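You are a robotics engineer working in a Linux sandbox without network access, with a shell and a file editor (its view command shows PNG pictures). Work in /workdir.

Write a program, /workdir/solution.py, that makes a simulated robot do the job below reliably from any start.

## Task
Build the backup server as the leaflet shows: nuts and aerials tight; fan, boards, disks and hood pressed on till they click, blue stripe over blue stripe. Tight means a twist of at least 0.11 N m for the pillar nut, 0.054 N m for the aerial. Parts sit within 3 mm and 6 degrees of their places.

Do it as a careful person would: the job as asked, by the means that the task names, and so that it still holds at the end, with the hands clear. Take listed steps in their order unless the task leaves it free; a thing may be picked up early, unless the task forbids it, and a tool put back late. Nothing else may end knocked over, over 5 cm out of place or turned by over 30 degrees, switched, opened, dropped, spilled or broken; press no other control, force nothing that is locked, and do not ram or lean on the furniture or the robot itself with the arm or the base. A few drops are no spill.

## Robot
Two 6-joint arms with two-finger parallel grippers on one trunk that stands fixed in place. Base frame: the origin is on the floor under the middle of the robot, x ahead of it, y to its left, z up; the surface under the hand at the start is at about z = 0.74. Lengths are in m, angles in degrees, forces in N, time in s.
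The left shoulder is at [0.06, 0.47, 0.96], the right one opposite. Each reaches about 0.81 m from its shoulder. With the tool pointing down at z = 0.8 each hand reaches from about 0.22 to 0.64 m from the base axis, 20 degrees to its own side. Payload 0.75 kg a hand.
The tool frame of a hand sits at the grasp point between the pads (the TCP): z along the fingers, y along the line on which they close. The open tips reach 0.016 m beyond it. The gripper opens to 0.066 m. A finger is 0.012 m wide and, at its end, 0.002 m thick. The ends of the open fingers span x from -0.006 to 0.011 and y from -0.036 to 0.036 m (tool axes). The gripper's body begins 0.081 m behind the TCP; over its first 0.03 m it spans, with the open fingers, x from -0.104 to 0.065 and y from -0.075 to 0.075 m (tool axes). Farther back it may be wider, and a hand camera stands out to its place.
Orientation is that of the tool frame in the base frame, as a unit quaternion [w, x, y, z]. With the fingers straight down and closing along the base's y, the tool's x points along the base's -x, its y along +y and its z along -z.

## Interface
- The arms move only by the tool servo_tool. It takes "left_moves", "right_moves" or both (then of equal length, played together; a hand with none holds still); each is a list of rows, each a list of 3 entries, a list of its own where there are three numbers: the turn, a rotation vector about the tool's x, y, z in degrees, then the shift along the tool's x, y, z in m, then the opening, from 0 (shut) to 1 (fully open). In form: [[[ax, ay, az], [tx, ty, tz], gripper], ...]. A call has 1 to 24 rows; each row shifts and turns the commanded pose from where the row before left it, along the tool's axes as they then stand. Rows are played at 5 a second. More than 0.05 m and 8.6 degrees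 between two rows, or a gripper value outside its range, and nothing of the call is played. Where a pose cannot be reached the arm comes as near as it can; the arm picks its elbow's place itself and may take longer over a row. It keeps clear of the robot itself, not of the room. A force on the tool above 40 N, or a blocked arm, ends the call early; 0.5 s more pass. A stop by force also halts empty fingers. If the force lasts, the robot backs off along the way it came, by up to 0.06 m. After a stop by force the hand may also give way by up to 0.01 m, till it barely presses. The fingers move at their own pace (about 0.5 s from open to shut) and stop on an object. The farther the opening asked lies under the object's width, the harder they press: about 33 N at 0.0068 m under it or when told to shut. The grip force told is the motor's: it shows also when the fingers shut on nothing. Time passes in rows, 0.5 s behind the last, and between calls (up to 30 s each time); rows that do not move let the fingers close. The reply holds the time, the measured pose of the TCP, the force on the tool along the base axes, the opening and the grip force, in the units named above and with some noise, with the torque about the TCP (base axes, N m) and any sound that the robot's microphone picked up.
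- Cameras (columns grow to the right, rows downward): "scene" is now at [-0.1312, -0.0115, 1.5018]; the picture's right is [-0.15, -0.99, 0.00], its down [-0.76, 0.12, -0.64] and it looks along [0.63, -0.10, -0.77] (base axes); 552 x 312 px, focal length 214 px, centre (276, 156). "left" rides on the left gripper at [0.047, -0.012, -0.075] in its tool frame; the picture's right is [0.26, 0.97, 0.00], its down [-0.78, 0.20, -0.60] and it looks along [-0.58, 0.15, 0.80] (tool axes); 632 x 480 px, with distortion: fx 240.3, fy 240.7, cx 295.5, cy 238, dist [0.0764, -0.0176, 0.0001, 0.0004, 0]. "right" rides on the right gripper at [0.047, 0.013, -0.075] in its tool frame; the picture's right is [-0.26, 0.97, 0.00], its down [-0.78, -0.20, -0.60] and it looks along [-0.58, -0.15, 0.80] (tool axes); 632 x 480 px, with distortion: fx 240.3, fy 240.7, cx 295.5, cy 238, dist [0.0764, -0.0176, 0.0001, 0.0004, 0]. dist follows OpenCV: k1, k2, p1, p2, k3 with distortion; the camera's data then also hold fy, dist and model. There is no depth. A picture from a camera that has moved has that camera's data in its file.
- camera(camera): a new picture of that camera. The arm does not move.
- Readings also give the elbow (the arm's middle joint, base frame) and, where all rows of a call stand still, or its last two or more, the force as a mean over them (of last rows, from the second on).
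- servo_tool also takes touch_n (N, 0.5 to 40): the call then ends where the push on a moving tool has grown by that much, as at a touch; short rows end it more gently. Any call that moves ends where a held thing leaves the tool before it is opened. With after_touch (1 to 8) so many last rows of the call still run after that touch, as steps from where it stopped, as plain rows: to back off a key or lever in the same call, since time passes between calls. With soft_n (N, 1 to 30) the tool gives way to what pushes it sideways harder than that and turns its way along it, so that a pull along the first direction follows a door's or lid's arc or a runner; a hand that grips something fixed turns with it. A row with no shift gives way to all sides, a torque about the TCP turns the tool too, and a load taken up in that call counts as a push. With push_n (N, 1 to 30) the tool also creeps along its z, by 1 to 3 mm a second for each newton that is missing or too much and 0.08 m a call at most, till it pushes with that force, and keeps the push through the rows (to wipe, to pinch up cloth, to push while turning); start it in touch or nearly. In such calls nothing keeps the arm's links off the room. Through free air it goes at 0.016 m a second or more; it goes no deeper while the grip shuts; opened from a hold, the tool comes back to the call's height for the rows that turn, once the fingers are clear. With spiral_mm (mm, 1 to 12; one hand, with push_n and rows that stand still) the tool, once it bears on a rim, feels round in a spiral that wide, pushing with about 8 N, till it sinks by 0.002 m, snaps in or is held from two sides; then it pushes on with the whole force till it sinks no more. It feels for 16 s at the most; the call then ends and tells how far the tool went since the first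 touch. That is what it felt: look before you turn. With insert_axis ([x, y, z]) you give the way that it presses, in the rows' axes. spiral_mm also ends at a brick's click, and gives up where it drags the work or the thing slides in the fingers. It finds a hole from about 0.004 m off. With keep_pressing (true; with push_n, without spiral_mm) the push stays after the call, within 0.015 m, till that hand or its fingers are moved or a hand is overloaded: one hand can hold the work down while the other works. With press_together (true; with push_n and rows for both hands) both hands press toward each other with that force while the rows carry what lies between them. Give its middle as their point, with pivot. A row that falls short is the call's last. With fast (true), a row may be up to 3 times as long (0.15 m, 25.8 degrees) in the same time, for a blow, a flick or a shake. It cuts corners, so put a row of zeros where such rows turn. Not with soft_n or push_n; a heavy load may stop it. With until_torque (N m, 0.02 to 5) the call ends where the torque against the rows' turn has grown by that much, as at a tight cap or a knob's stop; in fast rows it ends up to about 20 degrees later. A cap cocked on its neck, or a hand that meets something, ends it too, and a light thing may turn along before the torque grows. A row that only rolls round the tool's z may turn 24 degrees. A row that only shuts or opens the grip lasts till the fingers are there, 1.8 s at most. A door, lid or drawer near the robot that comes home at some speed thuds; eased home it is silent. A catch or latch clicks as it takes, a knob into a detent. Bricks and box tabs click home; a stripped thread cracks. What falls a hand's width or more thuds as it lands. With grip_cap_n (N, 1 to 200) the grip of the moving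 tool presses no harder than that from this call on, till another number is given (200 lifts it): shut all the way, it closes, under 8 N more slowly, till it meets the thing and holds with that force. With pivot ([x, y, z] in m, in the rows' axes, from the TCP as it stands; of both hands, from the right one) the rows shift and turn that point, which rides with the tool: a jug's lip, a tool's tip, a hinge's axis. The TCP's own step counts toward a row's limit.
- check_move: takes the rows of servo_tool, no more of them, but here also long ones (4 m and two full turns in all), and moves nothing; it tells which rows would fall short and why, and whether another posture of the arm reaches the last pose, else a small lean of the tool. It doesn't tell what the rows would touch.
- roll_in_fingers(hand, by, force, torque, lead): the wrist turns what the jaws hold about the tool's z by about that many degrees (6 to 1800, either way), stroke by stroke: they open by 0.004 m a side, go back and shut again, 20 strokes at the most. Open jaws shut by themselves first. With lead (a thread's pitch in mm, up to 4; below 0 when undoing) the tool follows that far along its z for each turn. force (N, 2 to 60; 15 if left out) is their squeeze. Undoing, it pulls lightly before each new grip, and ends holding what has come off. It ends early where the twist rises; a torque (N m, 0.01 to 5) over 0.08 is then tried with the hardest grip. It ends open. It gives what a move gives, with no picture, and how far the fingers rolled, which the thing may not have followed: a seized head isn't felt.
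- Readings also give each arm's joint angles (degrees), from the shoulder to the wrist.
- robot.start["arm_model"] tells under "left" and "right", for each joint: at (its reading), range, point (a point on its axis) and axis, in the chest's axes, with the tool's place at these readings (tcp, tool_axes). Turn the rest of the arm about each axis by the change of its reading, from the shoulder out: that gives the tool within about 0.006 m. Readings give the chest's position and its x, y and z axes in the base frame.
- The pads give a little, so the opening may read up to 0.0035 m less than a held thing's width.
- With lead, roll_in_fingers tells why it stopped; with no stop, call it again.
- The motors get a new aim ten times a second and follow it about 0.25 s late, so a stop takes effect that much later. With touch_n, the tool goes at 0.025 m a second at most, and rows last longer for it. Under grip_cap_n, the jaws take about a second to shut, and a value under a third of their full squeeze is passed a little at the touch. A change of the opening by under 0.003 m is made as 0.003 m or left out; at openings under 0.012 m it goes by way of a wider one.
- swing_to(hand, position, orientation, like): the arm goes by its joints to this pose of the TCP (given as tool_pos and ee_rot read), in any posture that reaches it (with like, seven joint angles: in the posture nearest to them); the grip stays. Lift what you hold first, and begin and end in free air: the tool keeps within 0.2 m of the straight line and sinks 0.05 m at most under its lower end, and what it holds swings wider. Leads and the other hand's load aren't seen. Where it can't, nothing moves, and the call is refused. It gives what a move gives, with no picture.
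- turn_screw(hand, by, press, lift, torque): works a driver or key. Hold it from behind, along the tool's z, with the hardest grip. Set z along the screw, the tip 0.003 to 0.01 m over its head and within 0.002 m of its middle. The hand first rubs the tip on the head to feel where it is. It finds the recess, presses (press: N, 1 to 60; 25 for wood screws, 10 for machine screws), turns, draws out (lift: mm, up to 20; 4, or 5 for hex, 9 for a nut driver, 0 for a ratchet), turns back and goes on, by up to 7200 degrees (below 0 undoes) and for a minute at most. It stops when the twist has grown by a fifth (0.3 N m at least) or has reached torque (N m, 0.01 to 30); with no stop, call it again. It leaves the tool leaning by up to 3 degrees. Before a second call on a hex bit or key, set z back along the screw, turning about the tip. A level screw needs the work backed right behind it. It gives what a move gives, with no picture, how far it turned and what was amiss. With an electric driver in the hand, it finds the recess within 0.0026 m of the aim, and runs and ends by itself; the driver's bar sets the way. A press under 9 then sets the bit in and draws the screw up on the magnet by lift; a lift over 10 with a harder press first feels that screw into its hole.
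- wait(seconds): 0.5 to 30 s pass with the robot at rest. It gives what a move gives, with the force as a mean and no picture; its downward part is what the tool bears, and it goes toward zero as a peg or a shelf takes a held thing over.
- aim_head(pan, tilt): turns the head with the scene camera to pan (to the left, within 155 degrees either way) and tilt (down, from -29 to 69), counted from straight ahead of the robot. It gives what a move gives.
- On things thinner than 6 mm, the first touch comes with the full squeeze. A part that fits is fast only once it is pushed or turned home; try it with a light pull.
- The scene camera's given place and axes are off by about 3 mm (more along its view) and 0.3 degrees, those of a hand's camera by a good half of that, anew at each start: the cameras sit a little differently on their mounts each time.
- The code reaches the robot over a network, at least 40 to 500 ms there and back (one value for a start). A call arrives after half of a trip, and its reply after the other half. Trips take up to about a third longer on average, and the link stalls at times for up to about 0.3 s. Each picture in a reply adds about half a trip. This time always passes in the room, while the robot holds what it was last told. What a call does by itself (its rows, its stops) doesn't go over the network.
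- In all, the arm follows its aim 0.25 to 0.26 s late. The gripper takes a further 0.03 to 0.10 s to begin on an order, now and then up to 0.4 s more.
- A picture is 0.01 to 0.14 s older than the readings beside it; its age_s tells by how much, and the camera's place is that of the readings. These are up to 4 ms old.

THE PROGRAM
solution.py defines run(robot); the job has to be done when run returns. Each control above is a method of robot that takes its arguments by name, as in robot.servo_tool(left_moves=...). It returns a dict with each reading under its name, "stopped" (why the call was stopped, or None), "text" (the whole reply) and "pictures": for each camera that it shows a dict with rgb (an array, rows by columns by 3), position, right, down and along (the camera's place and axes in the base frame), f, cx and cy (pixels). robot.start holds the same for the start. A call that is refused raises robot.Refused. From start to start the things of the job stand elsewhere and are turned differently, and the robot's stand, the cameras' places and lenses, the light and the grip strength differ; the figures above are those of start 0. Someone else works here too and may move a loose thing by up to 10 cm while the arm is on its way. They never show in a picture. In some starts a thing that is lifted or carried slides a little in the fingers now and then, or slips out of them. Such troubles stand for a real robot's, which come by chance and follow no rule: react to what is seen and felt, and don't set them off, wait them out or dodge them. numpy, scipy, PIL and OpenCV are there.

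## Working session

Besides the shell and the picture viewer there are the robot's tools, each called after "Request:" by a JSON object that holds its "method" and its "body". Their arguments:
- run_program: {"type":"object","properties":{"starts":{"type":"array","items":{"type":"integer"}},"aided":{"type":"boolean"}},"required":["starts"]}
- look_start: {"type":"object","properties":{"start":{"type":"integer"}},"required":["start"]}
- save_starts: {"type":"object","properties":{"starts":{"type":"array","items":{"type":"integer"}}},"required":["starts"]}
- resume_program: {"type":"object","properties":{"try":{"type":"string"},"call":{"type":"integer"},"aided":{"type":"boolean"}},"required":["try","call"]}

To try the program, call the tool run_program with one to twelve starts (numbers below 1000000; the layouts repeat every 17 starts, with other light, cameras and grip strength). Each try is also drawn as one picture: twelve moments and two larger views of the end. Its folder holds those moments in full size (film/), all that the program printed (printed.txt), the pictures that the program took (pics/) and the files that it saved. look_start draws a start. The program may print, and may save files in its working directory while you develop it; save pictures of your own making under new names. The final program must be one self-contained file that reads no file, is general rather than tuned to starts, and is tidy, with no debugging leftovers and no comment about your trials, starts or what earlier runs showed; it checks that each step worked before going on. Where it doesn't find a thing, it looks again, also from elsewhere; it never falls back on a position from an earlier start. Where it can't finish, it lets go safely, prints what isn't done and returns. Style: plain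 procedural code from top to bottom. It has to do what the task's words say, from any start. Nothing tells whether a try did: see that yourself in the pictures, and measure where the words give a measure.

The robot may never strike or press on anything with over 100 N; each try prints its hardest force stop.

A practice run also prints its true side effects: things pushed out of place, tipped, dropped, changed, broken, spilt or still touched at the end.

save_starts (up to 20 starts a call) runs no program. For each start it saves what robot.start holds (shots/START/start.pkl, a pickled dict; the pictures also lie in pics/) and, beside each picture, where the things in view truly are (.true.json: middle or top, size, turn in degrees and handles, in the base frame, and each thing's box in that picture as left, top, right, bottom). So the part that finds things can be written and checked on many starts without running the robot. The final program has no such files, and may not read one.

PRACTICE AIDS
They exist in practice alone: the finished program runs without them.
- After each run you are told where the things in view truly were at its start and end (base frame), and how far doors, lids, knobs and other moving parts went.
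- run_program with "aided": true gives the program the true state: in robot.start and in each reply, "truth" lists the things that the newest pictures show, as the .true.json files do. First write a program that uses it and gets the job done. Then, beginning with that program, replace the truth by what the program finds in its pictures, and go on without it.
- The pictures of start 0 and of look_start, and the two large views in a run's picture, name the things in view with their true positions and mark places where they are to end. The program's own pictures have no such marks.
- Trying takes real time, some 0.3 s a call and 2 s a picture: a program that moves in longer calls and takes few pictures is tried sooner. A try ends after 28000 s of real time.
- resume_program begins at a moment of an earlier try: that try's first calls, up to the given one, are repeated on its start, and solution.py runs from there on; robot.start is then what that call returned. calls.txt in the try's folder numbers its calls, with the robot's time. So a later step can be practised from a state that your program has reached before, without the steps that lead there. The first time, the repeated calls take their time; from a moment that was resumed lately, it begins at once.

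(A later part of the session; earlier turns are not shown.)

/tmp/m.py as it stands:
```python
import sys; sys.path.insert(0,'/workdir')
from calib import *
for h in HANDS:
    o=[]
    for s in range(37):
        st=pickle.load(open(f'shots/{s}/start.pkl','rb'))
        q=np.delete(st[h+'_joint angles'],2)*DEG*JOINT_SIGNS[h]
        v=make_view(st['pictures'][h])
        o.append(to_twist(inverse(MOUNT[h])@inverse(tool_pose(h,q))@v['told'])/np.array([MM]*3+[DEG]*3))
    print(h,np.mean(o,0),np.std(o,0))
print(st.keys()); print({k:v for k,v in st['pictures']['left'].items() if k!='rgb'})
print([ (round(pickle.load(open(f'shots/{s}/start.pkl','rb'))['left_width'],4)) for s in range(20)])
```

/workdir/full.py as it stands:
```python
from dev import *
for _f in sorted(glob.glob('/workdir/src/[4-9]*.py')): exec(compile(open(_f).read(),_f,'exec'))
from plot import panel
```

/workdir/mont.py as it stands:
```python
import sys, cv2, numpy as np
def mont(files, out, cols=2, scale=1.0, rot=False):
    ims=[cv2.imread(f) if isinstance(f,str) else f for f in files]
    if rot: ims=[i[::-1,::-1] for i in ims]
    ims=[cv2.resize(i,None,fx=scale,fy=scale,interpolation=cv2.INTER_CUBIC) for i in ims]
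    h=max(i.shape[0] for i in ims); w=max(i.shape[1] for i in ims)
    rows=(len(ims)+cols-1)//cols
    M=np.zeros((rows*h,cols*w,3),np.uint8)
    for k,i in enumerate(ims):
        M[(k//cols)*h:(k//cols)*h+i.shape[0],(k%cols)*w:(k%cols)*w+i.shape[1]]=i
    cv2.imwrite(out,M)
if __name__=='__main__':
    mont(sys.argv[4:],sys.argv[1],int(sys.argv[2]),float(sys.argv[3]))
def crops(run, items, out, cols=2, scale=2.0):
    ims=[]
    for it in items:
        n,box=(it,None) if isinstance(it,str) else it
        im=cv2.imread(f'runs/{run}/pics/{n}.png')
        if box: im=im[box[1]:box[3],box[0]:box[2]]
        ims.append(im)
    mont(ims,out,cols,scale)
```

```bash
cd /workdir; cat src/50_grips.py src/55_case.py
```

```text
# ---------------------------------------------------------------- ways to hold the parts

LEANS = (0, -8, 8, -16, 16, -24, 24, -32, 32, -40, 40)


def pinch(point, axis, width, depth, leans=LEANS, cost=0.0, play=5, fits=32, tip=TIP):
    """Grips at a point of a part (mm) that close along an axis and lean about it, the tips `depth` beyond the point.

    With a lean of up to `fits` degrees, a grip also serves to fit the part.
    """
    grips = []
    for lean in leans:
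        for side in SIDES:
            along = turn(axis, lean * DEG) @ (X if axis is Z else -Z)
            pads = frame(np.array([np.cross(side * axis, along), side * axis, along]).T, np.array(point) * MM)
            reach = depth - 4 * abs(np.sin(lean * DEG)) * (fits > 0)
            grips.append(dict(pads=pads, pose=pads @ frame(p=reach * MM * Z - tip), width=width * MM, lean=lean,
                              opening=min(width + 2 * play, 66) * MM, cost=cost, fits=abs(lean) <= fits and axis is not Z))
    return grips


GRIPS = {
    "processor": [grip for axis in (X, Y) for grip in pinch((0, 0, 2.5), axis, 38, 2.2, LEANS[:7])],
    "heat sink": pinch((0, 0, 14), X, 46.2, 8) + pinch((0, 0, 18), X, 46.2, 4, cost=0.3, play=3),
    "fan": [grip for axis in (X, Y) for grip in pinch((0, 0, 7), axis, 46, 4.5)],
    "nut": (pinch((0, 0, 29), Y, 14.8, 5.5, (0,), fits=0, tip=TIP * Z)
            + pinch((0, 0, 28), Y, 14.8, 4, (-38, -44, -52, -67, -82, -97, -112, -127), fits=0)
            + pinch((0, 0, 28), Y, 14.8, 3, (-33, -44, -82, -120, -131), cost=0.3, play=11, fits=0)
            + pinch((0, 0, 28), Y, 14.8, 3, (-60, -82, -104), cost=0.3, play=2.5, fits=0)
            + pinch((0, 0, 14), Y, 9, 3, (-67, -82, -97), cost=0.3, play=4, fits=0)
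            + pinch((0, 0, 12), Y, 9, 1, (-37, -52, -112, -127), cost=0.6, play=8, fits=0)
            + pinch((0, 0, 17), Z, 33.6, 2.5, (0,), cost=0.5, play=4, fits=0)
            + pinch((0, 0, 17), Z, 33.6, 0.5, (-45, -25, 25, 45), cost=0.8, fits=0)),
    "wireless card": pinch((0, 0, 25), Y, 4, 9, play=4),
    "memory": pinch((0, 0, 24), X, 4, 9, play=3.5),
    "disk": pinch((0, 0, 60), X, 10, 10, play=4),
    "hood": pinch((0, 0, 96), Y, 14, 8),
    "aerial": pinch((0, 0, 68), Y, 9.3, 8, (0,), fits=0, tip=TIP * Z) + pinch((0, 0, 55), Y, 10, 2.5, (-20, -35, -48, -68, -92, -115), fits=0),
    "case": (pinch((13, 0, 16.5), X, 9.56, 3) + pinch((45, 0, 23.5), X, 15.8, 6, cost=0.4, play=4)
             + pinch((-79, 0, 16.5), X, 9.56, 3, cost=0.8, play=3.5) + pinch((77, 0, 23.5), X, 15.8, 6, cost=0.8, play=3.5)
             + [grip for y in (-68.6, 68.6) for grip in pinch((0, y, 17.5), Y, 2, 4, cost=0.8, play=4)]),
}
WEIGHTS = {"hood": 2.0}


def spins(count):
    return spin(Z, np.arange(count) * 2 * np.pi / count)


def stances(name):
    """The poses that a part may be taken to have when it is gripped, and what each costs.

    A rod looks the same when it is spun, and a lying one swings into line between the closing pads.
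    """
    pose = pose_of(name)
    if kind_of(name) not in RODS or held_by_any(name):
        return pose[None], np.zeros(1)
    if abs(pose[2, 2]) > 0.9:
        return pose @ spins(24), np.zeros(24)
    pose = pose @ spin(Z, np.arctan2(pose[2, 1], pose[2, 0]) + np.pi)
    head = shift(*apply(pose, 0.65 * shape_of(name)["high"] * Z))
    roll, skew = np.array([(roll, skew) for roll in (0, -11, 11, -22, 22) for skew in (0, -12, 12, -24, 24, -36, 36)]).T
    return head @ spin(Z, skew * DEG) @ inverse(head) @ pose @ spin(Z, roll * DEG), np.abs(roll) / 40 + np.abs(skew) / 40


def picking_costs(name):
    """The stances of a part where it is now, and the cost of each grip on each."""
    poses, extra = stances(name)
    if held_by_any(name):
        return poses, np.array([[[0 if held_by(hand) == name and ARMS[hand]["grip"] is grip else np.inf
                                  for grip in GRIPS[kind_of(name)]] for hand in HANDS]])
    costs = grip_costs(name, poses) + extra[:, None, None]
    for i, grip in enumerate(GRIPS[kind_of(name)] if kind_of(name) in RODS else ()):
        fingers = np.einsum("sij,bj->sbi", inverse(pose_of(name)) @ poses @ grip["pose"], hand_points(grip["opening"]))
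        costs[shape_gaps(shape_of(name), fingers[..., :3], 1).min(1) < 2 * MM, :, i] = np.inf
    return poses, costs


def hand_points(width):
    return hand_balls(width) * (1, 1, 1, 0) + (0, 0, 0, 1)


def seat_of(name):
    """Where a part belongs; where what takes it is not in place yet, where it will belong."""
    if name == "case":
        return pose_of(name)
    base, seat = SEATS[name]
    return (pose_of(base) if rides_on(base, "case") else seat_of(base)) @ seat


def seat_turns(name):
    """The turns about its own axis with which a part fits its seat."""
    return spins({"heat sink": 2, "fan": 4, "nut": 24, "aerial": 24}.get(kind_of(name), 1))


def ease(hand, tools):
    """What it costs a hand to work at these poses: more when it leans or is near a limit, and endless beyond."""
    room = joint_room(readings_for(hand, tools))
    return np.where(room > 0, 0.9 * (1 - tools[..., 2, 2] ** 2) + 0.4 * np.maximum(1 - room / (12 * DEG), 0) ** 2, np.inf)


def grip_costs(name, poses, wanted=True):
    """The cost of each grip of each hand on a part at each of these poses; endless where it is not to be had."""
    grips = GRIPS[kind_of(name)]
    tools = poses[:, None] @ np.array([grip["pose"] for grip in grips])
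    costs = np.stack([ease(hand, tools) for hand in HANDS], 1) + [grip["cost"] for grip in grips] + np.where(wanted, 0, np.inf)
    for i, grip in enumerate(grips):
        balls = hand_balls(grip["opening"])
        live = np.flatnonzero(np.isfinite(costs[:, :, i]).any(1))
        lowest = (tools[live, i, 2, :3] @ balls[:, :3].T - balls[:, 3]).min(1, initial=1) + tools[live, i, 2, 3]
        costs[live[lowest < TABLE_Z - 1.5 * MM], :, i] = np.inf
        live = live[lowest >= TABLE_Z - 1.5 * MM]
        gaps = clearance(tools[live, i], balls, [name], table=False, enough=4 * MM)
        costs[live, :, i] += np.where(gaps > -1 * MM, 0.5 * (1 - gaps / (4 * MM)) ** 2, np.inf)[:, None]
    return costs


def fitting_costs(name):
    return grip_costs(name, seat_of(name) @ seat_turns(name), [grip["fits"] for grip in GRIPS[kind_of(name)]])


# ---------------------------------------------------------------- planning a part's way to its seat

def room_map(but, overhang=0.0):
    """For each cell of the table, how far it is from the edges and from all things but these."""
    taken = np.any([covered(name, 0) for name in THINGS if name in NODES and not any(rides_on(name, b) for b in but)], axis=0)
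    return np.minimum(SESSION["bare"] + overhang * (SESSION["bare"] > 0),
                      cv2.distanceTransform((~taken).astype(np.uint8), cv2.DIST_L2, 5) * CELL - CELL / 2)


def footprint_room(name, poses, room):
    """The least value of a map of the table under a thing, at each of these poses."""
    shape = shape_of(name)
    steps = [np.linspace(low, high, 2 + int((high - low) / 0.022)) for low, high in zip(shape["low"], shape["high"])]
    steps[2] = steps[2][:1] if poses[..., 2, 2].min() > 0.99 else steps[2]
    least = np.full(poses.shape[:-2], np.inf)
    for point in np.stack(np.meshgrid(*steps), -1).reshape(-1, 3):
        cell = np.clip(np.round((poses[..., :2, :3] @ point + poses[..., :2, 3] - CELLS[0, 0]) / CELL), 0, np.array(room.shape) - 1)
        least = np.minimum(least, room[cell[..., 0].astype(int), cell[..., 1].astype(int)])
    return least


def resting_places(name, room):
    """Free places for a part, as poses by spot and by turn, and what each costs."""
    rests = [np.eye(4)] + ([LYING["nut"]] if kind_of(name) == "nut" else [])
    spots = CELLS[::4, ::4][room[::4, ::4] > 0.012]
    spots = spots[np.argsort(-np.minimum(footprint_room(name, frame(p=np.c_[spots, 0 * spots[:, 0]])[:, None] @ spins(8), room).max(1), 0.05)
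                             + 0.1 * np.abs(spots[:, 1]))]
    chosen = []
    for spot in spots:
        if all(norm(spot - taken) > 0.02 + 0.1 * abs(spot[1]) for taken in chosen) and len(chosen) < 70:
            chosen.append(spot)
    poses = np.array([shift(*spot, TABLE_Z) @ spins(24) @ rest for spot in chosen for rest in rests])
    gaps = footprint_room(name, poses, room)
    return poses, np.where(gaps > 0.008, 1 + 0.5 * np.maximum(1 - gaps / 0.03, 0) ** 2, np.inf)


def next_hop(name, fitting, room=None):
    """The first hop of the best way to the seat: the part's stance, the hand, the grip and where to leave it.

    That last is None where this grip serves to fit the part. With `room` given, the part is left within it in any case.
    """
    grips, fitting = GRIPS[kind_of(name)], fitting.min(0)
    starts, now = picking_costs(name)
    direct = togo = fitting + (0 if room is None else np.inf)
    if (now + togo).min() > 1.3:
        poses, tolls = resting_places(name, room_map([name]) if room is None else room)
        spins_freely = (kind_of(name) in RODS) & (poses[:, :, 2, 2] > 0.9)
        wanted = np.isfinite(tolls).reshape(-1, 1, 1) & ([grip["cost"] == 0 for grip in grips] | np.isfinite(now).any((0, 1)))
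        costs = grip_costs(name, poses.reshape(-1, 4, 4), wanted).reshape(*tolls.shape, *fitting.shape)
        togo = fitting
        for _ in range(4):
            onward = np.minimum((costs + togo).min((2, 3)), np.inf if room is None else 9)
            onward = np.where(spins_freely, onward.min(1, keepdims=True), onward)
            via = (costs + (onward + tolls)[..., None, None]).reshape(-1, *fitting.shape)
            togo = np.minimum(fitting, via.min(0))
        togo = np.minimum(direct, via.min(0))
    if not np.isfinite((now + togo).min()):
        raise Trouble("no grip leads the " + name + " to its seat")
    stance, hand, grip = np.unravel_index((now + togo).argmin(), now.shape)
    target = None if togo[hand, grip] == direct[hand, grip] else poses.reshape(-1, 4, 4)[via[:, hand, grip].argmin()]
    return starts[stance], HANDS[hand], grips[grip], target


def held_by_any(name):
    return NODES[name]["parent"] in HANDS


# ---------------------------------------------------------------- planning where the case is worked on

LOOSE = ("heat sink", "fan", "nut 1", "nut 2")


def in_case(name):
    """A part's seat in the case's frame."""
    return np.eye(4) if name == "case" else in_case(SEATS[name][0]) @ SEATS[name][1]


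def work_costs(poses, names):
    """For each pose of the case, how hard it is to fit these parts there, going by the arms' reach."""
    total = np.zeros(len(poses))
    for name in names:
        grips, best = GRIPS[kind_of(name)], np.full(len(poses), 4.0 if kind_of(name) == "aerial" else 30.0)
        now = picking_costs(name)[1].min(0)
        now = np.minimum(now, np.minimum(1.2 + now.min(1, keepdims=True), 5 if name == "hood" else 2.5))
        for i in range(0, len(grips), 2):
            for seat in in_case(name) @ seat_turns(name)[:1 if kind_of(name) in RODS else None] if grips[i]["fits"] else ():
                wrists = poses[:, :3, :3] @ apply(seat @ grips[i]["pose"], -HAND_LENGTH * Z) + poses[:, :3, 3]
                for h, hand in enumerate(HANDS):
                    spare = 0.588 - norm(wrists - SHOULDERS[hand])
                    cost = now[h, i:i + 2].min() + 2 * np.sin(grips[i]["lean"] * DEG) ** 2 + 0.5 * np.maximum(1 - spare / 0.025, 0) ** 2
                    best = np.minimum(best, np.where(spare > 0, cost, np.inf))
        total += best
    return total


def plan_case_path(names):
    """The poses through which to slide the case to the best place for fitting these parts."""
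    start = pose_of("case")
    steps = [start[i, 3] + np.arange(-count, count + 1) * 0.008 for i, count in ((0, 36), (1, 28))]
    steps[0] = steps[0][:45]
    grid = np.stack(np.meshgrid(*steps, heading(start) + np.arange(72) * 5 * DEG, indexing="ij"), -1)
    poses = frame(turn(Z, grid[..., 2]), np.concatenate([grid[..., :2], np.full_like(grid[..., 2:], TABLE_Z)], -1))
    first, loose = (36, 28, 0), [name for name in THINGS if name in NODES and movable(name)]
    gaps = footprint_room("case", poses, room_map(["case"] + loose, 0.012))
    tolls = np.where(gaps >= np.clip(gaps[first], 0.001, 0.006), 0.03 + 0.2 * np.maximum(1 - gaps / 0.016, 0) ** 2, np.inf)
    tolls[[0, -1]] = tolls[:, [0, -1]] = np.inf
    in_way = np.zeros(tolls.shape)
    for name in loose:
        in_way += footprint_room("case", poses, np.where(covered(name, 0.016), 0.0, 1.0)) == 0
    tolls += 0.02 * in_way
    spent, before = np.full(tolls.shape, np.inf), None
    spent[first] = 0
    moves = [(axis, way) for axis in range(3) for way in SIDES]
    while not np.array_equal(spent, before):
        before = spent
        for axis, way in moves:
            spent = np.minimum(spent, np.roll(spent, way, axis) + tolls)
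    open_nodes = np.argwhere(np.isfinite(spent))
    index = tuple(open_nodes.T)
    scores = spent[index] + 0.7 * in_way[index] + 10 * tolls[index] + work_costs(poses[index], names)
    path = [open_nodes[scores.argmin()]]
    while spent[tuple(path[0])] > 0:
        around = [(path[0] + way * np.eye(3, dtype=int)[axis]) % spent.shape for axis, way in moves]
        path.insert(0, min(around, key=lambda node: spent[tuple(node)]))
    path = grid[tuple(np.array(path).T)]
    path[:, 2] = np.unwrap(path[:, 2])
    for _ in range(6):
        path[1:-1] = (path[:-2] + 2 * path[1:-1] + path[2:]) / 4
    return np.array([flat(*node) for node in path])


def movable(name):
    """True of a part that lies loose on the table."""
    return name in SEATS and name != "hood" and NODES[name]["parent"] is None


def room_beside(path, name):
    """The room on the table for a part, outside the way of the case."""
    here, swept = NODES["case"]["pose"], []
    for pose in path:
        NODES["case"]["pose"] = pose
        swept.append(covered("case", 0.008))
    NODES["case"]["pose"] = here
    return cv2.distanceTransform((~np.any(swept, axis=0)).astype(np.uint8), cv2.DIST_L2, 5) * CELL


def fitting_costs_at(case, name):
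    """The costs of fitting a part once the case stands at this pose."""
    here, NODES["case"]["pose"] = NODES["case"]["pose"], case
    costs = fitting_costs(name)
    NODES["case"]["pose"] = here
    return costs
```

```bash
cd /workdir; cat src/60_handling.py src/65_ways.py src/70_fitting.py; cat exp/dev.py exp/fitlog.py exp/e_fit.py
```

```text
# ---------------------------------------------------------------- taking and leaving

class Astray(Trouble):
    """A thing is not where it was thought to be."""


def look(hand, *names):
    """Takes a picture and learns from it where the held part and these things are."""
    view, held = take_view(hand), held_by(hand)
    if held is None:
        look_at_fingers(view)
    elif kind_of(held) not in EDGE_ON:
        loosen(held, slip(hand, 0.25, 0.4))
        if notice(view, held) is False:
            notice(view, held, slip(hand, 4, 9))
    for name in names:
        base = NODES[name]["parent"] if NODES[name]["parent"] in HOLDERS and name in STORES else name
        seen = [notice(view, thing) for thing in dict.fromkeys((base, name))]
        if False in seen and True not in seen and not notice(view, base, spread((3, 3, 0.3), (0.2, 0.2, 2))):
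            raise Astray(base)


def slip(hand, shifts, turns):
    """The doubt that comes of the held part sliding between the pads."""
    return spread_about(ARMS[hand]["grip"]["pads"], (shifts, 0.03, shifts), (0.1, turns, 0.1))


def reach_for(hand, pose):
    joints = readings_for(hand, pose)
    if joint_room(joints) < -4 * DEG:
        raise Trouble("a place is beyond the " + hand + " hand's reach")
    return joints


def set_width(hand, width):
    send(hand, [ARMS[hand]["aim"]] * 2, width)


def rise(hand, height):
    move(hand, raised(hand, ARMS[hand]["joints"], height), 6 * MM)


def pick(hand, name, stance, grip):
    """Closes the hand on a thing."""
    offset = inverse(pose_of(name)) @ stance
    tool = offset @ grip["pose"]
    park(other(hand))
    set_width(hand, grip["opening"])
    travel(hand, raised(hand, reach_for(hand, pose_of(name) @ tool), 0.05))
    for height in (0.02, 0):
        loosen(name, spread(0.3, 0.2))
        look(hand, name)
        goal = reach_for(hand, above(pose_of(name) @ tool, height))
        move(hand, goal, 8 * MM)
        settle(hand, goal)
    set_width(hand, 0)
    if not 0.4 * grip["width"] < ARMS[hand]["width"] > grip["width"] - 4.5 * MM or ARMS[hand]["width"] > grip["width"] + 2.5 * MM:
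        set_width(hand, grip["opening"])
        raise Trouble("the " + name + " did not come between the pads")
    reframe(name, offset)
    attach(name, hand)
    loosen(name, spread_about(grip["pads"], (0.7, 1.5, 0.7), 2.0))
    insist(hand, name, inverse(grip["pose"]), spread_about(grip["pads"], (30, 0.15, 30), (0.5, 60, 0.5)))
    ARMS[hand].update(grip=grip, load=WEIGHTS.get(name, 0.0))


def holding(hand, pose):
    """The joint readings at which the held part has this pose."""
    return reach_for(hand, pose @ inverse(NODES[held_by(hand)]["pose"]))


def on_table(name, shifts):
    """Takes in that a thing stands flat on the table."""
    pose = pose_of(name)
    insist(None, name, flat(pose[0, 3], pose[1, 3], heading(pose)), spread((300, 300, shifts), (0.1, 0.1, 300)))


def let_go(hand, parent):
    """Opens the hand and leaves the part with this parent."""
    name, grip = held_by(hand), ARMS[hand]["grip"]
    attach(name, parent)
    ARMS[hand]["load"] = 0.0
    set_width(hand, grip["opening"])


def put(hand, target):
    """Sets the held part down on the table."""
    name = held_by(hand)
    travel(hand, raised(hand, holding(hand, target), 0.03))
    look(hand)
    goal = holding(hand, above(target, 4 * MM))
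    move(hand, goal, 6 * MM)
    settle(hand, goal, 1.5 * MM)
    glide(hand, holding(hand, above(target, -2 * MM)), 6)
    glide(hand, ARMS[hand]["joints"], 1)
    let_go(hand, None)
    loosen(name, spread(1.5, 3))
    if target[2, 2] > 0.99:
        on_table(name, 0.3)
    rise(hand, 0.04)
    look(hand, name)


def slide_case(path):
    """Draws the case along these poses, taking a new hold where an arm's reach ends."""
    while len(path) > 1:
        worst = np.maximum.accumulate(grip_costs("case", path), 0)
        gain = np.arange(len(path))[:, None, None] * 1.0 - 6 * worst
        last, h, g = np.unravel_index(gain[1:].argmax(), gain[1:].shape)
        if not np.isfinite(gain[1:].max()):
            raise Trouble("the case is out of reach")
        hand = HANDS[h]
        pick(hand, "case", pose_of("case"), GRIPS["case"][g])
        for pose in list(path[5:last + 1:5]) + [path[last + 1]] * 2:
            glide(hand, holding(hand, pose), 8)
            loosen("case", spread_about(ARMS[hand]["grip"]["pads"], 1.5, 2.5))
            look(hand, "case")
            on_table("case", 2.0)
        glide(hand, ARMS[hand]["joints"], 1)
        let_go(hand, None)
        loosen("case", spread(1.0, 1.5))
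        on_table("case", 0.2)
        rise(hand, 0.05)
        look(hand, "case")
        path = path[last + 1:]


# ---------------------------------------------------------------- bringing things to where they are needed

def fetch(name, fitting, room=None):
    """Takes a part in a grip that serves to fit it, setting it down between grips as needed. Gives the hand.

    With `room` given, it only leaves the part within that.
    """
    for _ in range(6):
        stance, hand, grip, target = next_hop(name, fitting, room)
        if held_by(hand) != name:
            pick(hand, name, stance, grip)
            rise(hand, 0.03)
            look(hand)
        if target is None:
            return hand
        put(hand, target)
        if room is not None:
            return None
    raise Trouble("the " + name + " does not come to hand")


def bring_case(names):
    """Slides the case to where these parts can be fitted, first moving what lies in its way."""
    path = plan_case_path(names)
    for name in sorted(filter(movable, THINGS), key=lambda name: kind_of(name) in RODS):
        beside = room_beside(path, name)
        if footprint_room(name, pose_of(name), beside) < 0.004:
            fetch(name, fitting_costs_at(path[-1], name), np.minimum(beside, room_map([name])))
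    slide_case(path)


# ---------------------------------------------------------------- fitting a held part

def choose_seat(hand, name):
    """Of the turns with which the held part fits its seat, the easiest for this hand, in the frame of what takes it."""
    base, seat = SEATS[name]
    seats = seat @ seat_turns(name)
    costs = grip_costs(name, pose_of(base) @ seats, [grip is ARMS[hand]["grip"] for grip in GRIPS[kind_of(name)]])
    costs = costs[:, HANDS.index(hand)].min(1)
    if kind_of(name) in RODS:
        costs += 0.3 * readings_for(hand, pose_of(base) @ seats @ ARMS[hand]["grip"]["pose"])[:, 5]
    return seats[costs.argmin()]


def off_seat(name, seat):
    """The twist from a part's seat to the part."""
    return to_twist(inverse(seat) @ between(SEATS[name][0], name))


def over(hand, seat, height):
    """The joint readings at which the held part is this high over its seat."""
    return holding(hand, pose_of(SEATS[held_by(hand)][0]) @ seat @ shift(z=height))


def line_up(hand, seat, height, tolerance=0.5 * MM):
    """Holds the part this high over its seat, going by pictures that show both."""
    name = held_by(hand)
    base = SEATS[name][0]
    travel(hand, over(hand, seat, height + 0.03))
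    for spare in (0.008, 0, 0):
        loosen(base, spread(0.1, 0.05))
        look(hand, base)
        goal = over(hand, seat, height + spare)
        if spare:
            move(hand, goal, 6 * MM)
        else:
            settle(hand, goal, tolerance, 6)


# How far over its seat a part first meets what guides it (mm).
ENTRIES = {"processor": 3, "heat sink": 11, "nut": 7, "fan": 3.6, "wireless card": 7.1, "memory": 7.1, "disk": 17.1, "hood": 12.6,
           "aerial": 7.3}


def downward(hand, force):
    """The wrench that pushes the held part straight down."""
    arm = apply(pose_of(held_by(hand)), np.zeros(3)) - pose_of(hand)[:3, 3]
    return np.r_[-force * Z, np.cross(arm, -force * Z)]


def enter(hand, seat, entry):
    """Touches the part down lightly, each time a little elsewhere, till it goes in."""
    name = held_by(hand)
    correction = np.zeros(6)
    for attempt in range(20):
        aim = seat @ from_twist(correction)
        if attempt:
            glide(hand, over(hand, aim, entry + 3 * MM), 3)
        if attempt % 4 == 3:
            look(hand, SEATS[name][0])
        glide(hand, over(hand, aim, entry - 3 * MM), 5, downward(hand, 2))
        off = off_seat(name, seat)
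        if off[2] < entry - 1.3 * MM:
            return
        correction -= 0.4 * off * (1, 1, 0, 0, 0, 1)
    raise Trouble("the " + name + " does not go in")


def push_down(hand, seat, force):
    """Pushes the held part straight down from where it is."""
    off = off_seat(held_by(hand), seat)
    glide(hand, over(hand, seat @ shift(*off[:2]), max(off[2] - 4 * MM, 0)), 3, downward(hand, force))


def clicked():
    return "snap" in SESSION["heard"] or "click" in SESSION["heard"]


def press_home(hand, seat):
    name = held_by(hand)
    while off_seat(name, seat)[2] > 7 * MM and False:
        pass
    for force in (4, 4, 4, 8, 12, 16, 20, 24, 28):
        push_down(hand, seat, force)
        if clicked():
            break
    glide(hand, ARMS[hand]["joints"], 1)
    let_go(hand, SEATS[name][0])


# Squeeze (N) and telling twist (N m) for running a thread down, and for making it tight.
THREADS = {"nut": ((18, 0.07), (200, 0.12)), "aerial": ((18, 0.045), (24, 0.06))}
STROKE = 155 * DEG


def take_again(hand, name, squeeze):
    """Opens the hand, turns it back and closes it on the middle of a rod that stands on its stud."""
    base, seat = SEATS[name]
    grip = ARMS[hand]["grip"]
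    set_width(hand, grip["opening"])
    roll(hand, -STROKE)
    loosen(base, spread((1, 1, 0.1), (0.1, 0.1, 1)))
    look(hand, base)
    goals = readings_for(hand, pose_of(name) @ spins(72) @ grip["pose"] @ shift(-1 * MM))
    settle(hand, goals[np.abs(goals[:, 5] + STROKE).argmin()])
    send(hand, [ARMS[hand]["aim"]] * 2, 0, grip_cap_n=squeeze)


def screw_home(hand, seat):
    name = held_by(hand)
    base = SEATS[name][0]
    (light, met), (firm, tight) = THREADS[kind_of(name)]
    roll(hand, STROKE, until_torque=met)
    glide(hand, ARMS[hand]["joints"], 1)
    note(name, base, seat @ shift(z=1.5 * MM), spread(0.1, 0.1))
    for _ in range(12):
        take_again(hand, name, light)
        if roll(hand, STROKE, until_torque=met):
            take_again(hand, name, firm)
            if roll(hand, -STROKE + 90 * DEG, 4 * DEG, until_torque=tight):
                roll(hand, ARMS[hand]["joints"][5] + 25 * DEG, 4 * DEG)
                break
    send(hand, [ARMS[hand]["aim"]] * 2, ARMS[hand]["grip"]["opening"], grip_cap_n=200)


def fit(name):
    hand = fetch(name, fitting_costs(name))
    seat, entry = choose_seat(hand, name), ENTRIES[kind_of(name)] * MM
    line_up(hand, seat, entry + 3 * MM)
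    SESSION["heard"] = ""
    enter(hand, seat, entry)
    (screw_home if kind_of(name) in RODS else press_home)(hand, seat)
    rise(hand, 0.03)
    note(name, SEATS[name][0], seat, spread(0.3, 0.3))
    look(hand, SEATS[name][0])
    log("   support", support(take_view(hand), name))
    return seat
# ---- development harness (not part of the final program)
import pickle, time, os
_LOG=[None]; _N=[0]; _TRUTH={}
KIND={'server case':'case','server hood':'hood','slotted holder':'card holder','peg holder':'peg holder','cooling fan':'fan','pillar nut':'nut','heat sink':'heat sink','processor':'processor','aerial':'aerial','hard disk':'disk','memory module':'memory','wireless card':'wireless card'}
np.set_printoptions(precision=2,suppress=True,linewidth=200)
def log(*a):
    if _LOG[0] is None: _LOG[0]=open('log.txt','a')
    print('[%d]'%_N[0],*a,file=_LOG[0],flush=True)
def say(*a): log(*a); print(*a)
def tw(T): t=to_twist(T); return np.round(np.r_[t[:3]/MM,t[3:]/DEG],1)
class Spy:
    def __init__(s,r): s.r=r; s.start=r.start; s.Refused=r.Refused
    def __getattr__(s,k):
        def f(**kw):
            _N[0]+=1; rep=getattr(s.r,k)(**kw)
            if rep.get('truth') is not None and rep.get('pictures'): _TRUTH['now']=rep['truth']
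            lines=[l for l in rep.get('text','').replace('. ','.\n').split('\n') if any(w in l.lower() for w in ('click','snap','thud','crack','sound','heard','left the','slid','slip'))]
            if rep.get('stopped') or lines: log('   <%s>'%k,rep.get('stopped'),lines)
            return rep
        return f
def save(tag):
    pickle.dump((NODES,DOUBT,ARMS,{k:v for k,v in SESSION.items() if k!='robot'},_N[0]),open('ck_%s.pkl'%tag.replace(' ','_'),'wb')); log('CHECKPOINT',tag,'call',_N[0])
def load(robot,path):
    n,d,a,s,c=pickle.load(open(path,'rb')); NODES.update(n); DOUBT[:]=d; ARMS.update(a); SESSION.update(s,robot=Spy(robot),heard=""); _N[0]=c
def truth(name):
    ts=[t for t in _TRUTH.get('now',[]) if KIND.get(t['name'])==kind_of(name)]
    if not ts or name not in NODES: return None
    c=apply(pose_of(name),(shape_of(name)['low']+shape_of(name)['high'])/2); t=min(ts,key=lambda t:norm(t['centre']-c))
    return 'true %s yaw %s tilt %s est-true %s'%(t['centre'],t['yaw'],t['tilt'],np.round((c-t['centre'])/MM,0))
_notice=notice; _take_view=take_view; _fit_thing=fit_thing; _LAST={}
def fit_thing(view,name,*a,**k):
    _LAST['fit']=f=_fit_thing(view,name,*a,**k); return f
def notice(view,name,*a,**k):
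    r=_notice(view,name,*a,**k); f=_LAST['fit']
    if view.get('call')==_N[0] and not SESSION.get('quiet'):
        log('   see',name,r,f and 'share %.2f n %d surprise %.1f %s'%(f['share'],len(f['edges']['points']),f['surprise'],np.round(np.r_[f['twist'][:3]/MM,f['twist'][3:]/DEG],1)))
        if f:
            im=view.setdefault('drawn',cv2.resize(view['rgb'][...,::-1],None,fx=2,fy=2,interpolation=cv2.INTER_CUBIC)); e=f['edges']
            for p,w in zip(project(view,apply(f['pose'],e['points'])),edge_misfit(view,e,f['pose'],1.0)[1]):
                cv2.circle(im,tuple(int(v) for v in np.round((p+0.5)*16-4)),8,(0,255,0) if w>0.3 else (255,0,255),-1,cv2.LINE_AA,3)
            cv2.imwrite('see_%04d.jpg'%_N[0],im)
    return r
def take_view(hand):
    v=_take_view(hand); v['call']=_N[0]; return v
def state(h): a=ARMS[h]; return 'F %s T %s w %.1f sq %.0f'%(a['force'],a['torque'],a['width']/MM,a['squeeze'])
def _wrap(fname,after=None):
    f=globals()[fname]
    def g(*a,**k):
        d=lambda x: x if isinstance(x,str) else ('lean %s w %.0f'%(x['lean'],x['width']/MM) if isinstance(x,dict) else (np.round(np.r_[x[:3,3]/MM,heading(x)/DEG,np.arccos(np.clip(x[2,2],-1,1))/DEG]).astype(int) if getattr(x,'shape',0)==(4,4) else (x if np.isscalar(x) else '.')))
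        log(fname,*[d(x) for x in a]); t=time.time(); r=f(*a,**k)
        if after: log('  ',fname,'done %.0fs'%(time.time()-t),after(*a))
        return r
    globals()[fname]=g
_wrap('pick',lambda h,n,*a:(state(h),tw(NODES[n]['pose']@ARMS[h]['grip']['pose'])))
_wrap('put',lambda h,*a:state(h)); _wrap('let_go',lambda h,*a:state(h)); _wrap('plan_case_path',lambda *a:''); _wrap('next_hop',lambda *a:'')
def closeups(name,count,hands=HANDS,box=((-0.08,-0.06,0.02),(0.08,0.06,0.02)),dist=(0.11,0.17),seed=0,lean=50):
    rng=np.random.default_rng(seed); out=[]
    for h in hands:
        park(other(h)); set_width(h,0.066); Q=[]
        for _ in range(20000):
            if len(Q)>=count: break
            aim=apply(pose_of(name),rng.uniform(*box)); R=turn(Z,rng.uniform(-3.14,3.14))@turn(Y,rng.uniform(0,lean)*DEG)@turn(Z,rng.uniform(-3.14,3.14))@DOWN
            T=frame(R,aim)@shift(z=-rng.uniform(*dist))@spin(X,-25*DEG)@inverse(MOUNTS[h]); q=readings_for(h,T)
            if joint_room(q)>5*DEG and clearance(T[None],hand_balls(0.066),[h])[0]>0.012 and T[2,2]<-0.6: Q.append(q)
        for q in sorted(Q,key=lambda q:q[5]):
            try: travel(h,q)
            except Trouble as e: log(e); continue
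            v=take_view(h); look_at_fingers(v); notice(v,name)
            out.append(({k:v[k] for k in v if k!='drawn'},pose_of(h+' camera'),{n:pose_of(n) for n in THINGS if n in NODES},between(h+' camera',h)))
    pickle.dump(out,open('close_%s.pkl'%name.replace(' ','_'),'wb'))
def rel(n,seat): t=_off(n,seat); return np.round(np.r_[t[:3]/MM,t[3:]/DEG],1)
_off=off_seat
def off_seat(n,seat): log('   off',rel(n,seat),state(NODES[n]['parent']) if held_by_any(n) else ''); return _off(n,seat)
def lag(h): return (ARMS[h]['aim']-ARMS[h]['joints'])/DEG
_wrap('roll',lambda h,*a:(state(h),lag(h),ARMS[h]['joints'][5]/DEG))
_wrap('take_again',lambda h,n,*a:(state(h),np.round(between(h,n)[:3,3]/MM,1),rel(n,SEATS[n][1])[:3],truth(n)))
_wrap('hold_still',lambda h:(state(h),lag(h))); _wrap('push_down',lambda h,*a:state(h)); _wrap('line_up'); _wrap('enter')
_fit=fit
def fit(n):
    seat=_fit(n); say(n,'left',rel(n,seat),truth(n)); save('done '+n)
def run(robot):
    load(robot,'/workdir/runs/025_start11/ck_done_heat_sink.pkl')
    for n in list(SEATS)[2:]:
        fit(n)
```

```bash
cd /workdir; ls runs | tr '\n' ' '; ls runs/037_start11 | head -30; cat t_plan.py allplan.sh t_search.py dev.py m.py; ls /tmp/*.pkl
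```

```text
002_start1 003_start0 004_start0 005_start0 006_start10 006_start6 008_start0 008_start6 009_start0 009_start23 010_start0 011_start1 011_start24 012_start0 013_start0 014_start40 015_start8 016_start0 016_start1 016_start2 016_start3 016_start4 016_start5 016_start6 016_start7 016_start8 017_start10 017_start11 017_start12 017_start13 017_start14 017_start15 017_start16 017_start23 017_start9 018_start8 019_start8 020_start10 021_start11 021_start3 021_start7 022_start11 023_start11 024_start11 025_start11 026_start11 027_start11 028_start11 029_start11 030_start11 031_start11 032_start11 033_start11 034_start11 035_start11 036_start11 037_start11 038_start11 calls.txt
ck_done_disk_1.pkl
ck_done_disk_2.pkl
ck_done_fan.pkl
ck_done_hood.pkl
ck_done_memory_1.pkl
ck_done_memory_2.pkl
ck_done_nut_1.pkl
ck_done_nut_2.pkl
ck_done_wireless_card.pkl
film
film.png
log.txt
pics
printed.txt
see_0207.jpg
see_0212.jpg
see_0219.jpg
see_0223.jpg
see_0231.jpg
see_0237.jpg
see_0243.jpg
see_0251.jpg
see_0255.jpg
see_0257.jpg
see_0264.jpg
see_0274.jpg
see_0283.jpg
see_0290.jpg
see_0298.jpg
from full import *
import time
ORDER=list(SEATS)
def loadw(s):
    n,d,S=pickle.load(open(f'/tmp/world{s}.pkl','rb')); NODES.clear(); NODES.update(n); DOUBT[:]=d; SESSION.update(S)
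def picture(extra=(),label=''):
    sc=1.6; im=np.dstack([np.where(SESSION['bare']>0,255,200)]*3).astype(np.uint8)[::-1,::-1]; im=cv2.resize(im,None,fx=sc,fy=sc)
    px=lambda p:(int((CELLS[0,-1,1]-p[1])/CELL*sc),int((CELLS[-1,0,0]-p[0])/CELL*sc))
    for sy,c in((0.47,(255,0,0)),(-0.47,(0,0,255))): cv2.circle(im,px((0.06,sy)),int(0.585/CELL*sc),c,1,cv2.LINE_AA)
    def box(n,T,col):
        sh=shape_of(n); c=apply(T,sh['low']+(sh['high']-sh['low'])*np.array(list(np.ndindex(2,2,2))))
        cv2.polylines(im,[cv2.convexHull(np.array([px(p) for p in c]))],True,col,1,cv2.LINE_AA)
        if n in('case','hood'): cv2.line(im,px(apply(T,[-.03,-.0735,0])),px(apply(T,[.03,-.0735,0])),(255,0,0),3)
    for n in THINGS:
        if n in NODES: box(n,pose_of(n),(0,0,0))
    for n,T,col in extra: box(n,T,col)
    cv2.putText(im,label,(5,20),0,0.6,(0,0,0),2); return im
def simulate(s,verbose=True):
    loadw(s); t0=time.time(); ex=[]; out=[]; base=pickle.dumps(NODES); hops=0
    def slide(names):
        nonlocal hops
        path=plan_case_path(names); out.append('CASE->%.2f,%.2f,%d'%(*path[-1][:2,3],heading(path[-1])/DEG))
        for n in sorted([n for n in THINGS if n in NODES and movable(n)],key=lambda n:'nut' in n):
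            beside=room_beside(path,n)
            if footprint_room(n,pose_of(n),beside)<0.004:
                here=NODES['case']['pose']; NODES['case']['pose']=path[-1]; 
                if SEATS[n][0]!='case':
                    sk=NODES['heat sink']; NODES['heat sink']=dict(parent='case',pose=SEATS['heat sink'][1])
                f=fitting_costs(n); NODES['case']['pose']=here
                if SEATS[n][0]!='case': NODES['heat sink']=sk
                st,h,g,T=next_hop(n,f,np.minimum(beside,room_map([n]))); NODES[n].update(pose=T,parent=None); ex.append((n,T,(0,150,255))); out.append('clear %s:%s%d'%(n,h[0],g['lean'])); hops+=1
        NODES['case']['pose']=path[-1]; ex.append(('case',path[-1],(0,160,0)))
    try:
        slide(ORDER)
        for i,n in enumerate(ORDER):
            try: next_hop(n,fitting_costs(n))
            except Trouble: out.append('RESLIDE'); slide([n]*3+ORDER[i+1:])
            txt=n[:4]+':'
            for k in range(6):
                st,h,g,T=next_hop(n,fitting_costs(n)); txt+='%s%d,'%(h[0],g['lean']); hops+=1
                if T is None: NODES[n].update(parent=SEATS[n][0],pose=SEATS[n][1]); break
                NODES[n].update(pose=T,parent=None); ex.append((n,T,(255,0,255)))
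            out.append(txt)
    except Trouble as e: out.append('!!!! '+str(e))
    print(s,' '.join(out),'hops',hops,'t',round(time.time()-t0),flush=True)
    NODES.update(pickle.loads(base)); return picture(ex,str(s))
if __name__=='__main__':
    for s in map(int,sys.argv[1:]): cv2.imwrite(f'/tmp/plan{s}.png',simulate(s))
export OMP_NUM_THREADS=1 OPENBLAS_NUM_THREADS=1
(python3 t_plan.py 23 0 1 2 3 4 5 7 8 > /tmp/a.txt 2>&1 &  python3 t_plan.py 9 10 11 12 13 14 15 16 > /tmp/b.txt 2>&1; wait; cat /tmp/a.txt /tmp/b.txt | sed 's/wire:l0, memo:l0, memo:l0, disk:l0, disk:l0,/cards/; s/heat sink/sink/g'); python3 -c "
from mont import mont
mont([f'/tmp/plan{s}.png' for s in (0,1,2,3,4,5,23,7,8,9,10,11,12,13,14,15,16)],'v/a.png',4,0.9)"
from sv import *
def err(name,P,T):
    k=kind_of(name); c=apply(P,(shape_of(name)['low']+shape_of(name)['high'])/2)
    t=min(T[k],key=lambda t:norm(t['centre'][:2]-c[:2])); sym={'fan':90,'heat sink':180,'nut':360}.get(k,360)
    dy=(heading(P)/DEG-t['yaw']+sym/2)%sym-sym/2 if k!='nut' else np.arccos(P[2,2])/DEG-t['tilt']
    return '%d,%d,%d/%d'%(*np.round((c-t['centre'])*1000,0),round(dy))
def survey_offline(s):
    V,T=load_survey(s); note_hands()
    for h in HANDS: look_at_fingers(recall([v for v in V if v['hand']==h][0]))
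    N=('case','hood','card holder','peg holder','fan','heat sink','nut 1','nut 2')
    ok=[search(name,V,LYING.get(kind_of(name),np.eye(4))) for name in N]
    think_again(V)
    return V,T,N,ok
if __name__=='__main__':
  ims=[]
  for s in map(int,sys.argv[1:]):
    t0=time.time(); V,T,N,ok=survey_offline(s)
    print(s,' '.join(n[:4]+':'+(err(n,pose_of(n),T) if o else 'MISSING') for n,o in zip(N,ok)),round(time.time()-t0),flush=True)
    if all(ok):
        map_the_table(V); pickle.dump((NODES,DOUBT,dict(SESSION)),open(f'/tmp/world{s}.pkl','wb'))
import sys, json, glob, pickle, os
sys.path.insert(0,'/workdir')
for _f in sorted(glob.glob('/workdir/src/[1-3]*.py')): exec(compile(open(_f).read(),_f,'exec'))
np.set_printoptions(precision=3, suppress=True, linewidth=200)
def loadpic(f):
    c=json.load(open(f+'.json')); c['rgb']=cv2.imread(f+'.png')[...,::-1].copy(); return c
def draw(view, items, scale=2, box=None, width=1.0):
    im=cv2.resize(view['rgb'][...,::-1],None,fx=scale,fy=scale,interpolation=cv2.INTER_CUBIC)
    for e,pose in items:
        if not len(e['points']): continue
        px=project(view,apply(pose,e['points']))
        w=edge_misfit(view,e,pose,width)[1] if 'places' in e else np.ones(len(px))
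        for p,ww in zip(px,w):
            cv2.circle(im,tuple(int(v) for v in np.round((p+0.5)*scale*8-4)),8,(0,255,0) if ww>0.3 else (255,0,255),-1,cv2.LINE_AA,3)
    if box: im=im[int(box[1]*scale):int(box[3]*scale),int(box[0]*scale):int(box[2]*scale)]
    return im
from mont import mont
import sys,cv2,glob
from mont import mont
# usage: m.py run cols scale n[:x0,y0,x1,y1] ...   (n = call number; prefix r for raw picture)
run,cols,sc=sys.argv[1],int(sys.argv[2]),float(sys.argv[3]); ims=[]; box=None
run=glob.glob('runs/'+run+'*')[0]
def raw(n):
    P=sorted(glob.glob(run+'/pics/*.png'),key=lambda f:int(f.split('/')[-1].split('_')[0])); C=[int(l.split()[0].strip(':.')) for l in open(run+'/calls.txt') if 'camera' in l]
    return P[len(P)-len(C)+C.index(n)]
for a in sys.argv[4:]:
    n,*b=a.split(':')
    if b: box=[int(v) for v in b[0].split(',')] if b[0] else None
    if n[0]=='r':
        im=cv2.resize(cv2.imread(raw(int(n[1:]))),None,fx=2,fy=2,interpolation=cv2.INTER_CUBIC)
    else: im=cv2.imread(run+'/see_%04d.jpg'%int(n))
    if box: im=im[2*box[1]:2*box[3],2*box[0]:2*box[2]]
    im=cv2.resize(im,None,fx=sc/2,fy=sc/2,interpolation=cv2.INTER_AREA if sc<2 else cv2.INTER_CUBIC); cv2.putText(im,n,(5,20),0,0.6,(0,255,255),2); ims.append(im)
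mont(ims,'v/a.png',cols)
/tmp/items_case.pkl
/tmp/nutitems.pkl
/tmp/world0.pkl
/tmp/world1.pkl
/tmp/world10.pkl
/tmp/world11.pkl
/tmp/world12.pkl
/tmp/world13.pkl
/tmp/world14.pkl
/tmp/world15.pkl
/tmp/world16.pkl
/tmp/world2.pkl
/tmp/world23.pkl
/tmp/world3.pkl
/tmp/world4.pkl
/tmp/world5.pkl
/tmp/world7.pkl
/tmp/world8.pkl
/tmp/world9.pkl
```

View /workdir/start0/pics/000_scene.png

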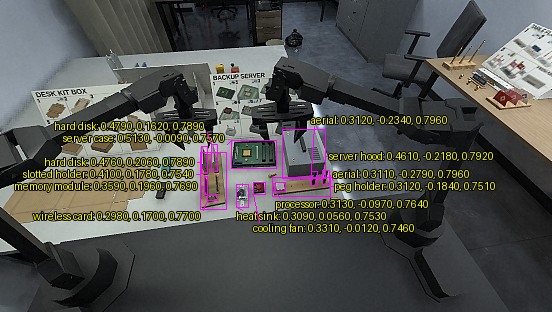

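```bash
cd /workdir; cat sv.py; export OMP_NUM_THREADS=1 OPENBLAS_NUM_THREADS=1; (python3 t_search.py 23 0 1 2 3 4 5 7 8 > /tmp/a.txt 2>&1 &  python3 t_search.py 9 10 11 12 13 14 15 16 > /tmp/b.txt 2>&1; wait; cat /tmp/a.txt /tmp/b.txt); time bash allplan.sh
```

```text
from full import *
import time
RUNS={s:f'runs/016_start{s}' for s in range(9)}; RUNS.update({s:f'runs/017_start{s}' for s in (23,9,10,11,12,13,14,15,16)})
KIND={'server case':'case','server hood':'hood','slotted holder':'card holder','peg holder':'peg holder','cooling fan':'fan','pillar nut':'nut','heat sink':'heat sink','processor':'processor','aerial':'aerial','hard disk':'disk','memory module':'memory','wireless card':'wireless card'}
def load_survey(s):
    L=pickle.load(open(RUNS[s]+'/survey.pkl','rb')); V=[]; T={}
    for l in L:
        for t in l['truth']:
            if t['name'] in KIND: T[(KIND[t['name']],)+tuple(np.round(t['centre'],2))]=t
        if l['hand']=='scene': continue
        v=make_view(l['pic']); h=l['hand']; v.update(hand=h,width=l['width'],joints=joints_for(h,v['told']@inverse(MOUNTS[h]))); V.append(v)
    out={}
    for k,t in T.items(): out.setdefault(k[0],[]).append(t)
    return V,out
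23 case:1,-5,0/-1 hood:-1,-4,0/0 card:4,-2,0/-1 peg :0,-1,0/-1 fan:0,-2,0/0 heat:2,-3,0/-1 nut :0,-2,0/0 nut :1,-2,0/1 10
0 case:-3,2,0/0 hood:-1,1,0/0 card:-5,2,0/0 peg :-4,1,0/1 fan:-3,1,0/0 heat:-3,1,0/0 nut :-2,0,0/-1 nut :-1,0,0/2 11
1 case:5,-1,0/0 hood:5,-2,0/0 card:5,0,0/0 peg :6,-3,0/0 fan:4,0,0/0 heat:5,-1,0/0 nut :5,-1,0/-2 nut :6,-3,0/0 13
2 case:1,1,0/0 hood:0,1,0/0 card:0,2,0/0 peg :-1,0,0/0 fan:0,2,0/0 heat:0,2,0/0 nut :0,1,0/0 nut :0,2,0/1 10
3 case:MISSING hood:1,2,0/1 card:-2,3,0/0 peg :0,1,0/1 fan:1,1,0/0 heat:0,2,0/0 nut :-1,2,0/-1 nut :2,2,0/0 10
4 case:2,3,0/0 hood:4,4,0/0 card:2,5,0/0 peg :3,3,0/1 fan:1,4,0/1 heat:2,2,0/0 nut :4,2,0/0 nut :4,3,0/0 9
5 case:4,-2,1/0 hood:4,-2,0/0 card:5,-1,0/-1 peg :3,-1,0/0 fan:4,-1,0/-1 heat:6,-2,0/0 nut :2,0,0/2 nut :3,0,0/0 11
7 case:6,3,0/1 hood:7,2,0/0 card:5,3,0/0 peg :6,1,0/0 fan:5,2,0/0 heat:6,2,0/1 nut :7,1,-1/-2 nut :7,1,0/-1 10
8 case:0,-5,0/0 hood:-1,-5,0/0 card:1,-4,0/0 peg :-1,-3,0/0 fan:1,-4,0/0 heat:1,-5,0/0 nut :-1,-4,0/-1 nut :0,-4,0/-1 11
9 case:0,-3,0/0 hood:0,-3,0/0 card:1,-1,0/0 peg :-1,1,0/0 fan:-1,-1,0/0 heat:0,-2,0/0 nut :0,-1,0/-1 nut :-1,0,0/-2 9
10 case:1,1,0/1 hood:3,1,0/1 card:0,1,0/1 peg :1,1,0/0 fan:0,-1,0/0 heat:1,0,0/1 nut :2,0,0/-3 nut :3,1,0/2 11
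11 case:3,-3,0/0 hood:2,-4,0/0 card:3,-2,0/0 peg :2,-2,0/0 fan:3,-3,0/0 heat:3,-3,0/0 nut :3,-1,0/-1 nut :3,-2,0/-1 12
12 case:-3,3,0/0 hood:-2,3,0/1 card:-5,5,0/0 peg :-2,2,0/1 fan:-3,3,0/0 heat:-4,1,0/0 nut :-2,2,-1/1 nut :-4,2,0/-1 11
13 case:4,3,0/0 hood:3,3,0/0 card:3,5,0/0 peg :3,2,0/0 fan:4,4,0/0 heat:4,2,0/1 nut :4,2,0/-1 nut :3,3,2/2 10
14 case:1,0,0/0 hood:1,0,0/0 card:1,0,0/0 peg :1,1,0/1 fan:1,0,0/0 heat:1,2,0/0 nut :1,1,-1/0 nut :1,1,0/4 9
15 case:-1,-2,0/-1 hood:-3,-1,0/0 card:-1,-1,0/0 peg :-2,0,0/0 fan:0,0,0/0 heat:0,0,0/0 nut :-2,0,0/0 nut :-1,-1,0/0 10
16 case:0,0,0/0 hood:0,0,0/0 card:2,2,0/-1 peg :0,0,0/0 fan:2,4,0/0 heat:1,1,0/0 nut :1,1,0/0 nut :1,2,-1/0 10
Still running in the background as job /tmp/bash_jobs.1000/41c6eaa7e8aa (pid 6904).
```

```bash
cd /workdir; sed -n '203,300p' runs/037_start11/calls.txt | cut -c1-110 | awk '{printf "%s | ", $0} NR%2==0{print ""}'; grep CHECKP runs/037_start11/log.txt; tail -2 runs/037_start11/calls.txt
```

```text
203 425.3 s servo_tool | 204 427.4 s servo_tool | 
205 430.3 s servo_tool | 206 432.2 s servo_tool | 
207 432.6 s camera | 208 435.0 s servo_tool | 
209 436.5 s servo_tool | 210 438.1 s servo_tool | 
211 439.6 s servo_tool | 212 440.0 s camera | 
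213 442.1 s servo_tool | 214 443.7 s servo_tool | 
215 445.2 s servo_tool | 216 446.7 s servo_tool | 
217 448.2 s servo_tool | 218 450.8 s servo_tool | 
219 451.2 s camera | 220 453.7 s servo_tool | 
221 459.2 s servo_tool | 222 461.4 s servo_tool | 
223 461.8 s camera | 224 464.4 s servo_tool | 
225 465.9 s servo_tool | 226 467.4 s servo_tool | 
227 469.7 s servo_tool | 228 471.0 s servo_tool | 
229 472.6 s servo_tool | 230 475.3 s servo_tool | 
231 475.7 s camera | 232 477.5 s servo_tool | 
233 479.6 s servo_tool | 234 485.4 s servo_tool | 
235 491.1 s servo_tool | 236 493.1 s servo_tool | 
237 493.4 s camera | 238 495.9 s servo_tool | 
239 497.4 s servo_tool | 240 498.9 s servo_tool | 
241 500.4 s servo_tool | 242 502.0 s servo_tool | 
243 502.4 s camera | 244 504.6 s servo_tool | 
245 506.1 s servo_tool | 246 507.6 s servo_tool | 
247 509.1 s servo_tool | 248 510.6 s servo_tool | 
249 512.2 s servo_tool | 250 514.7 s servo_tool | 
251 515.1 s camera | 252 517.6 s servo_tool | 
253 521.3 s servo_tool | 254 523.2 s servo_tool | 
255 523.6 s camera | 256 526.2 s servo_tool | 
257 526.6 s camera | 258 528.5 s servo_tool | 
259 530.0 s servo_tool | 260 531.5 s servo_tool | 
261 533.1 s servo_tool | 262 534.6 s servo_tool | 
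263 536.1 s servo_tool | 264 536.5 s camera | 
265 538.4 s servo_tool | 266 539.9 s servo_tool | 
267 541.5 s servo_tool | 268 543.0 s servo_tool | 
269 545.7 s servo_tool | 270 551.9 s servo_tool | 
271 553.1 s servo_tool | 272 554.7 s servo_tool | 
273 558.4 s servo_tool | 274 558.8 s camera | 
275 561.1 s servo_tool | 276 562.6 s servo_tool | 
277 564.1 s servo_tool | 278 565.6 s servo_tool | 
279 567.4 s servo_tool | 280 572.7 s servo_tool | 
281 574.4 s servo_tool | 282 578.3 s servo_tool | 
283 578.7 s camera | 284 580.9 s servo_tool | 
285 582.4 s servo_tool | 286 584.1 s servo_tool | 
287 589.8 s servo_tool | 288 591.4 s servo_tool | 
289 595.1 s servo_tool | 290 595.5 s camera | 
291 597.6 s servo_tool | 292 599.1 s servo_tool | 
293 600.7 s servo_tool | 294 602.4 s servo_tool | 
295 608.1 s servo_tool | 296 609.6 s servo_tool | 
297 613.3 s servo_tool | 298 613.7 s camera | 
299 616.0 s servo_tool | 300 617.6 s servo_tool | 
[353] CHECKPOINT done nut 1 call 353
[533] CHECKPOINT done nut 2 call 533
[575] CHECKPOINT done fan call 575
[613] CHECKPOINT done wireless card call 613
[663] CHECKPOINT done memory 1 call 663
[709] CHECKPOINT done memory 2 call 709
[751] CHECKPOINT done disk 1 call 751
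[799] CHECKPOINT done disk 2 call 799
[846] CHECKPOINT done hood call 846
861 1750.0 s servo_tool
862 1750.4 s camera
```

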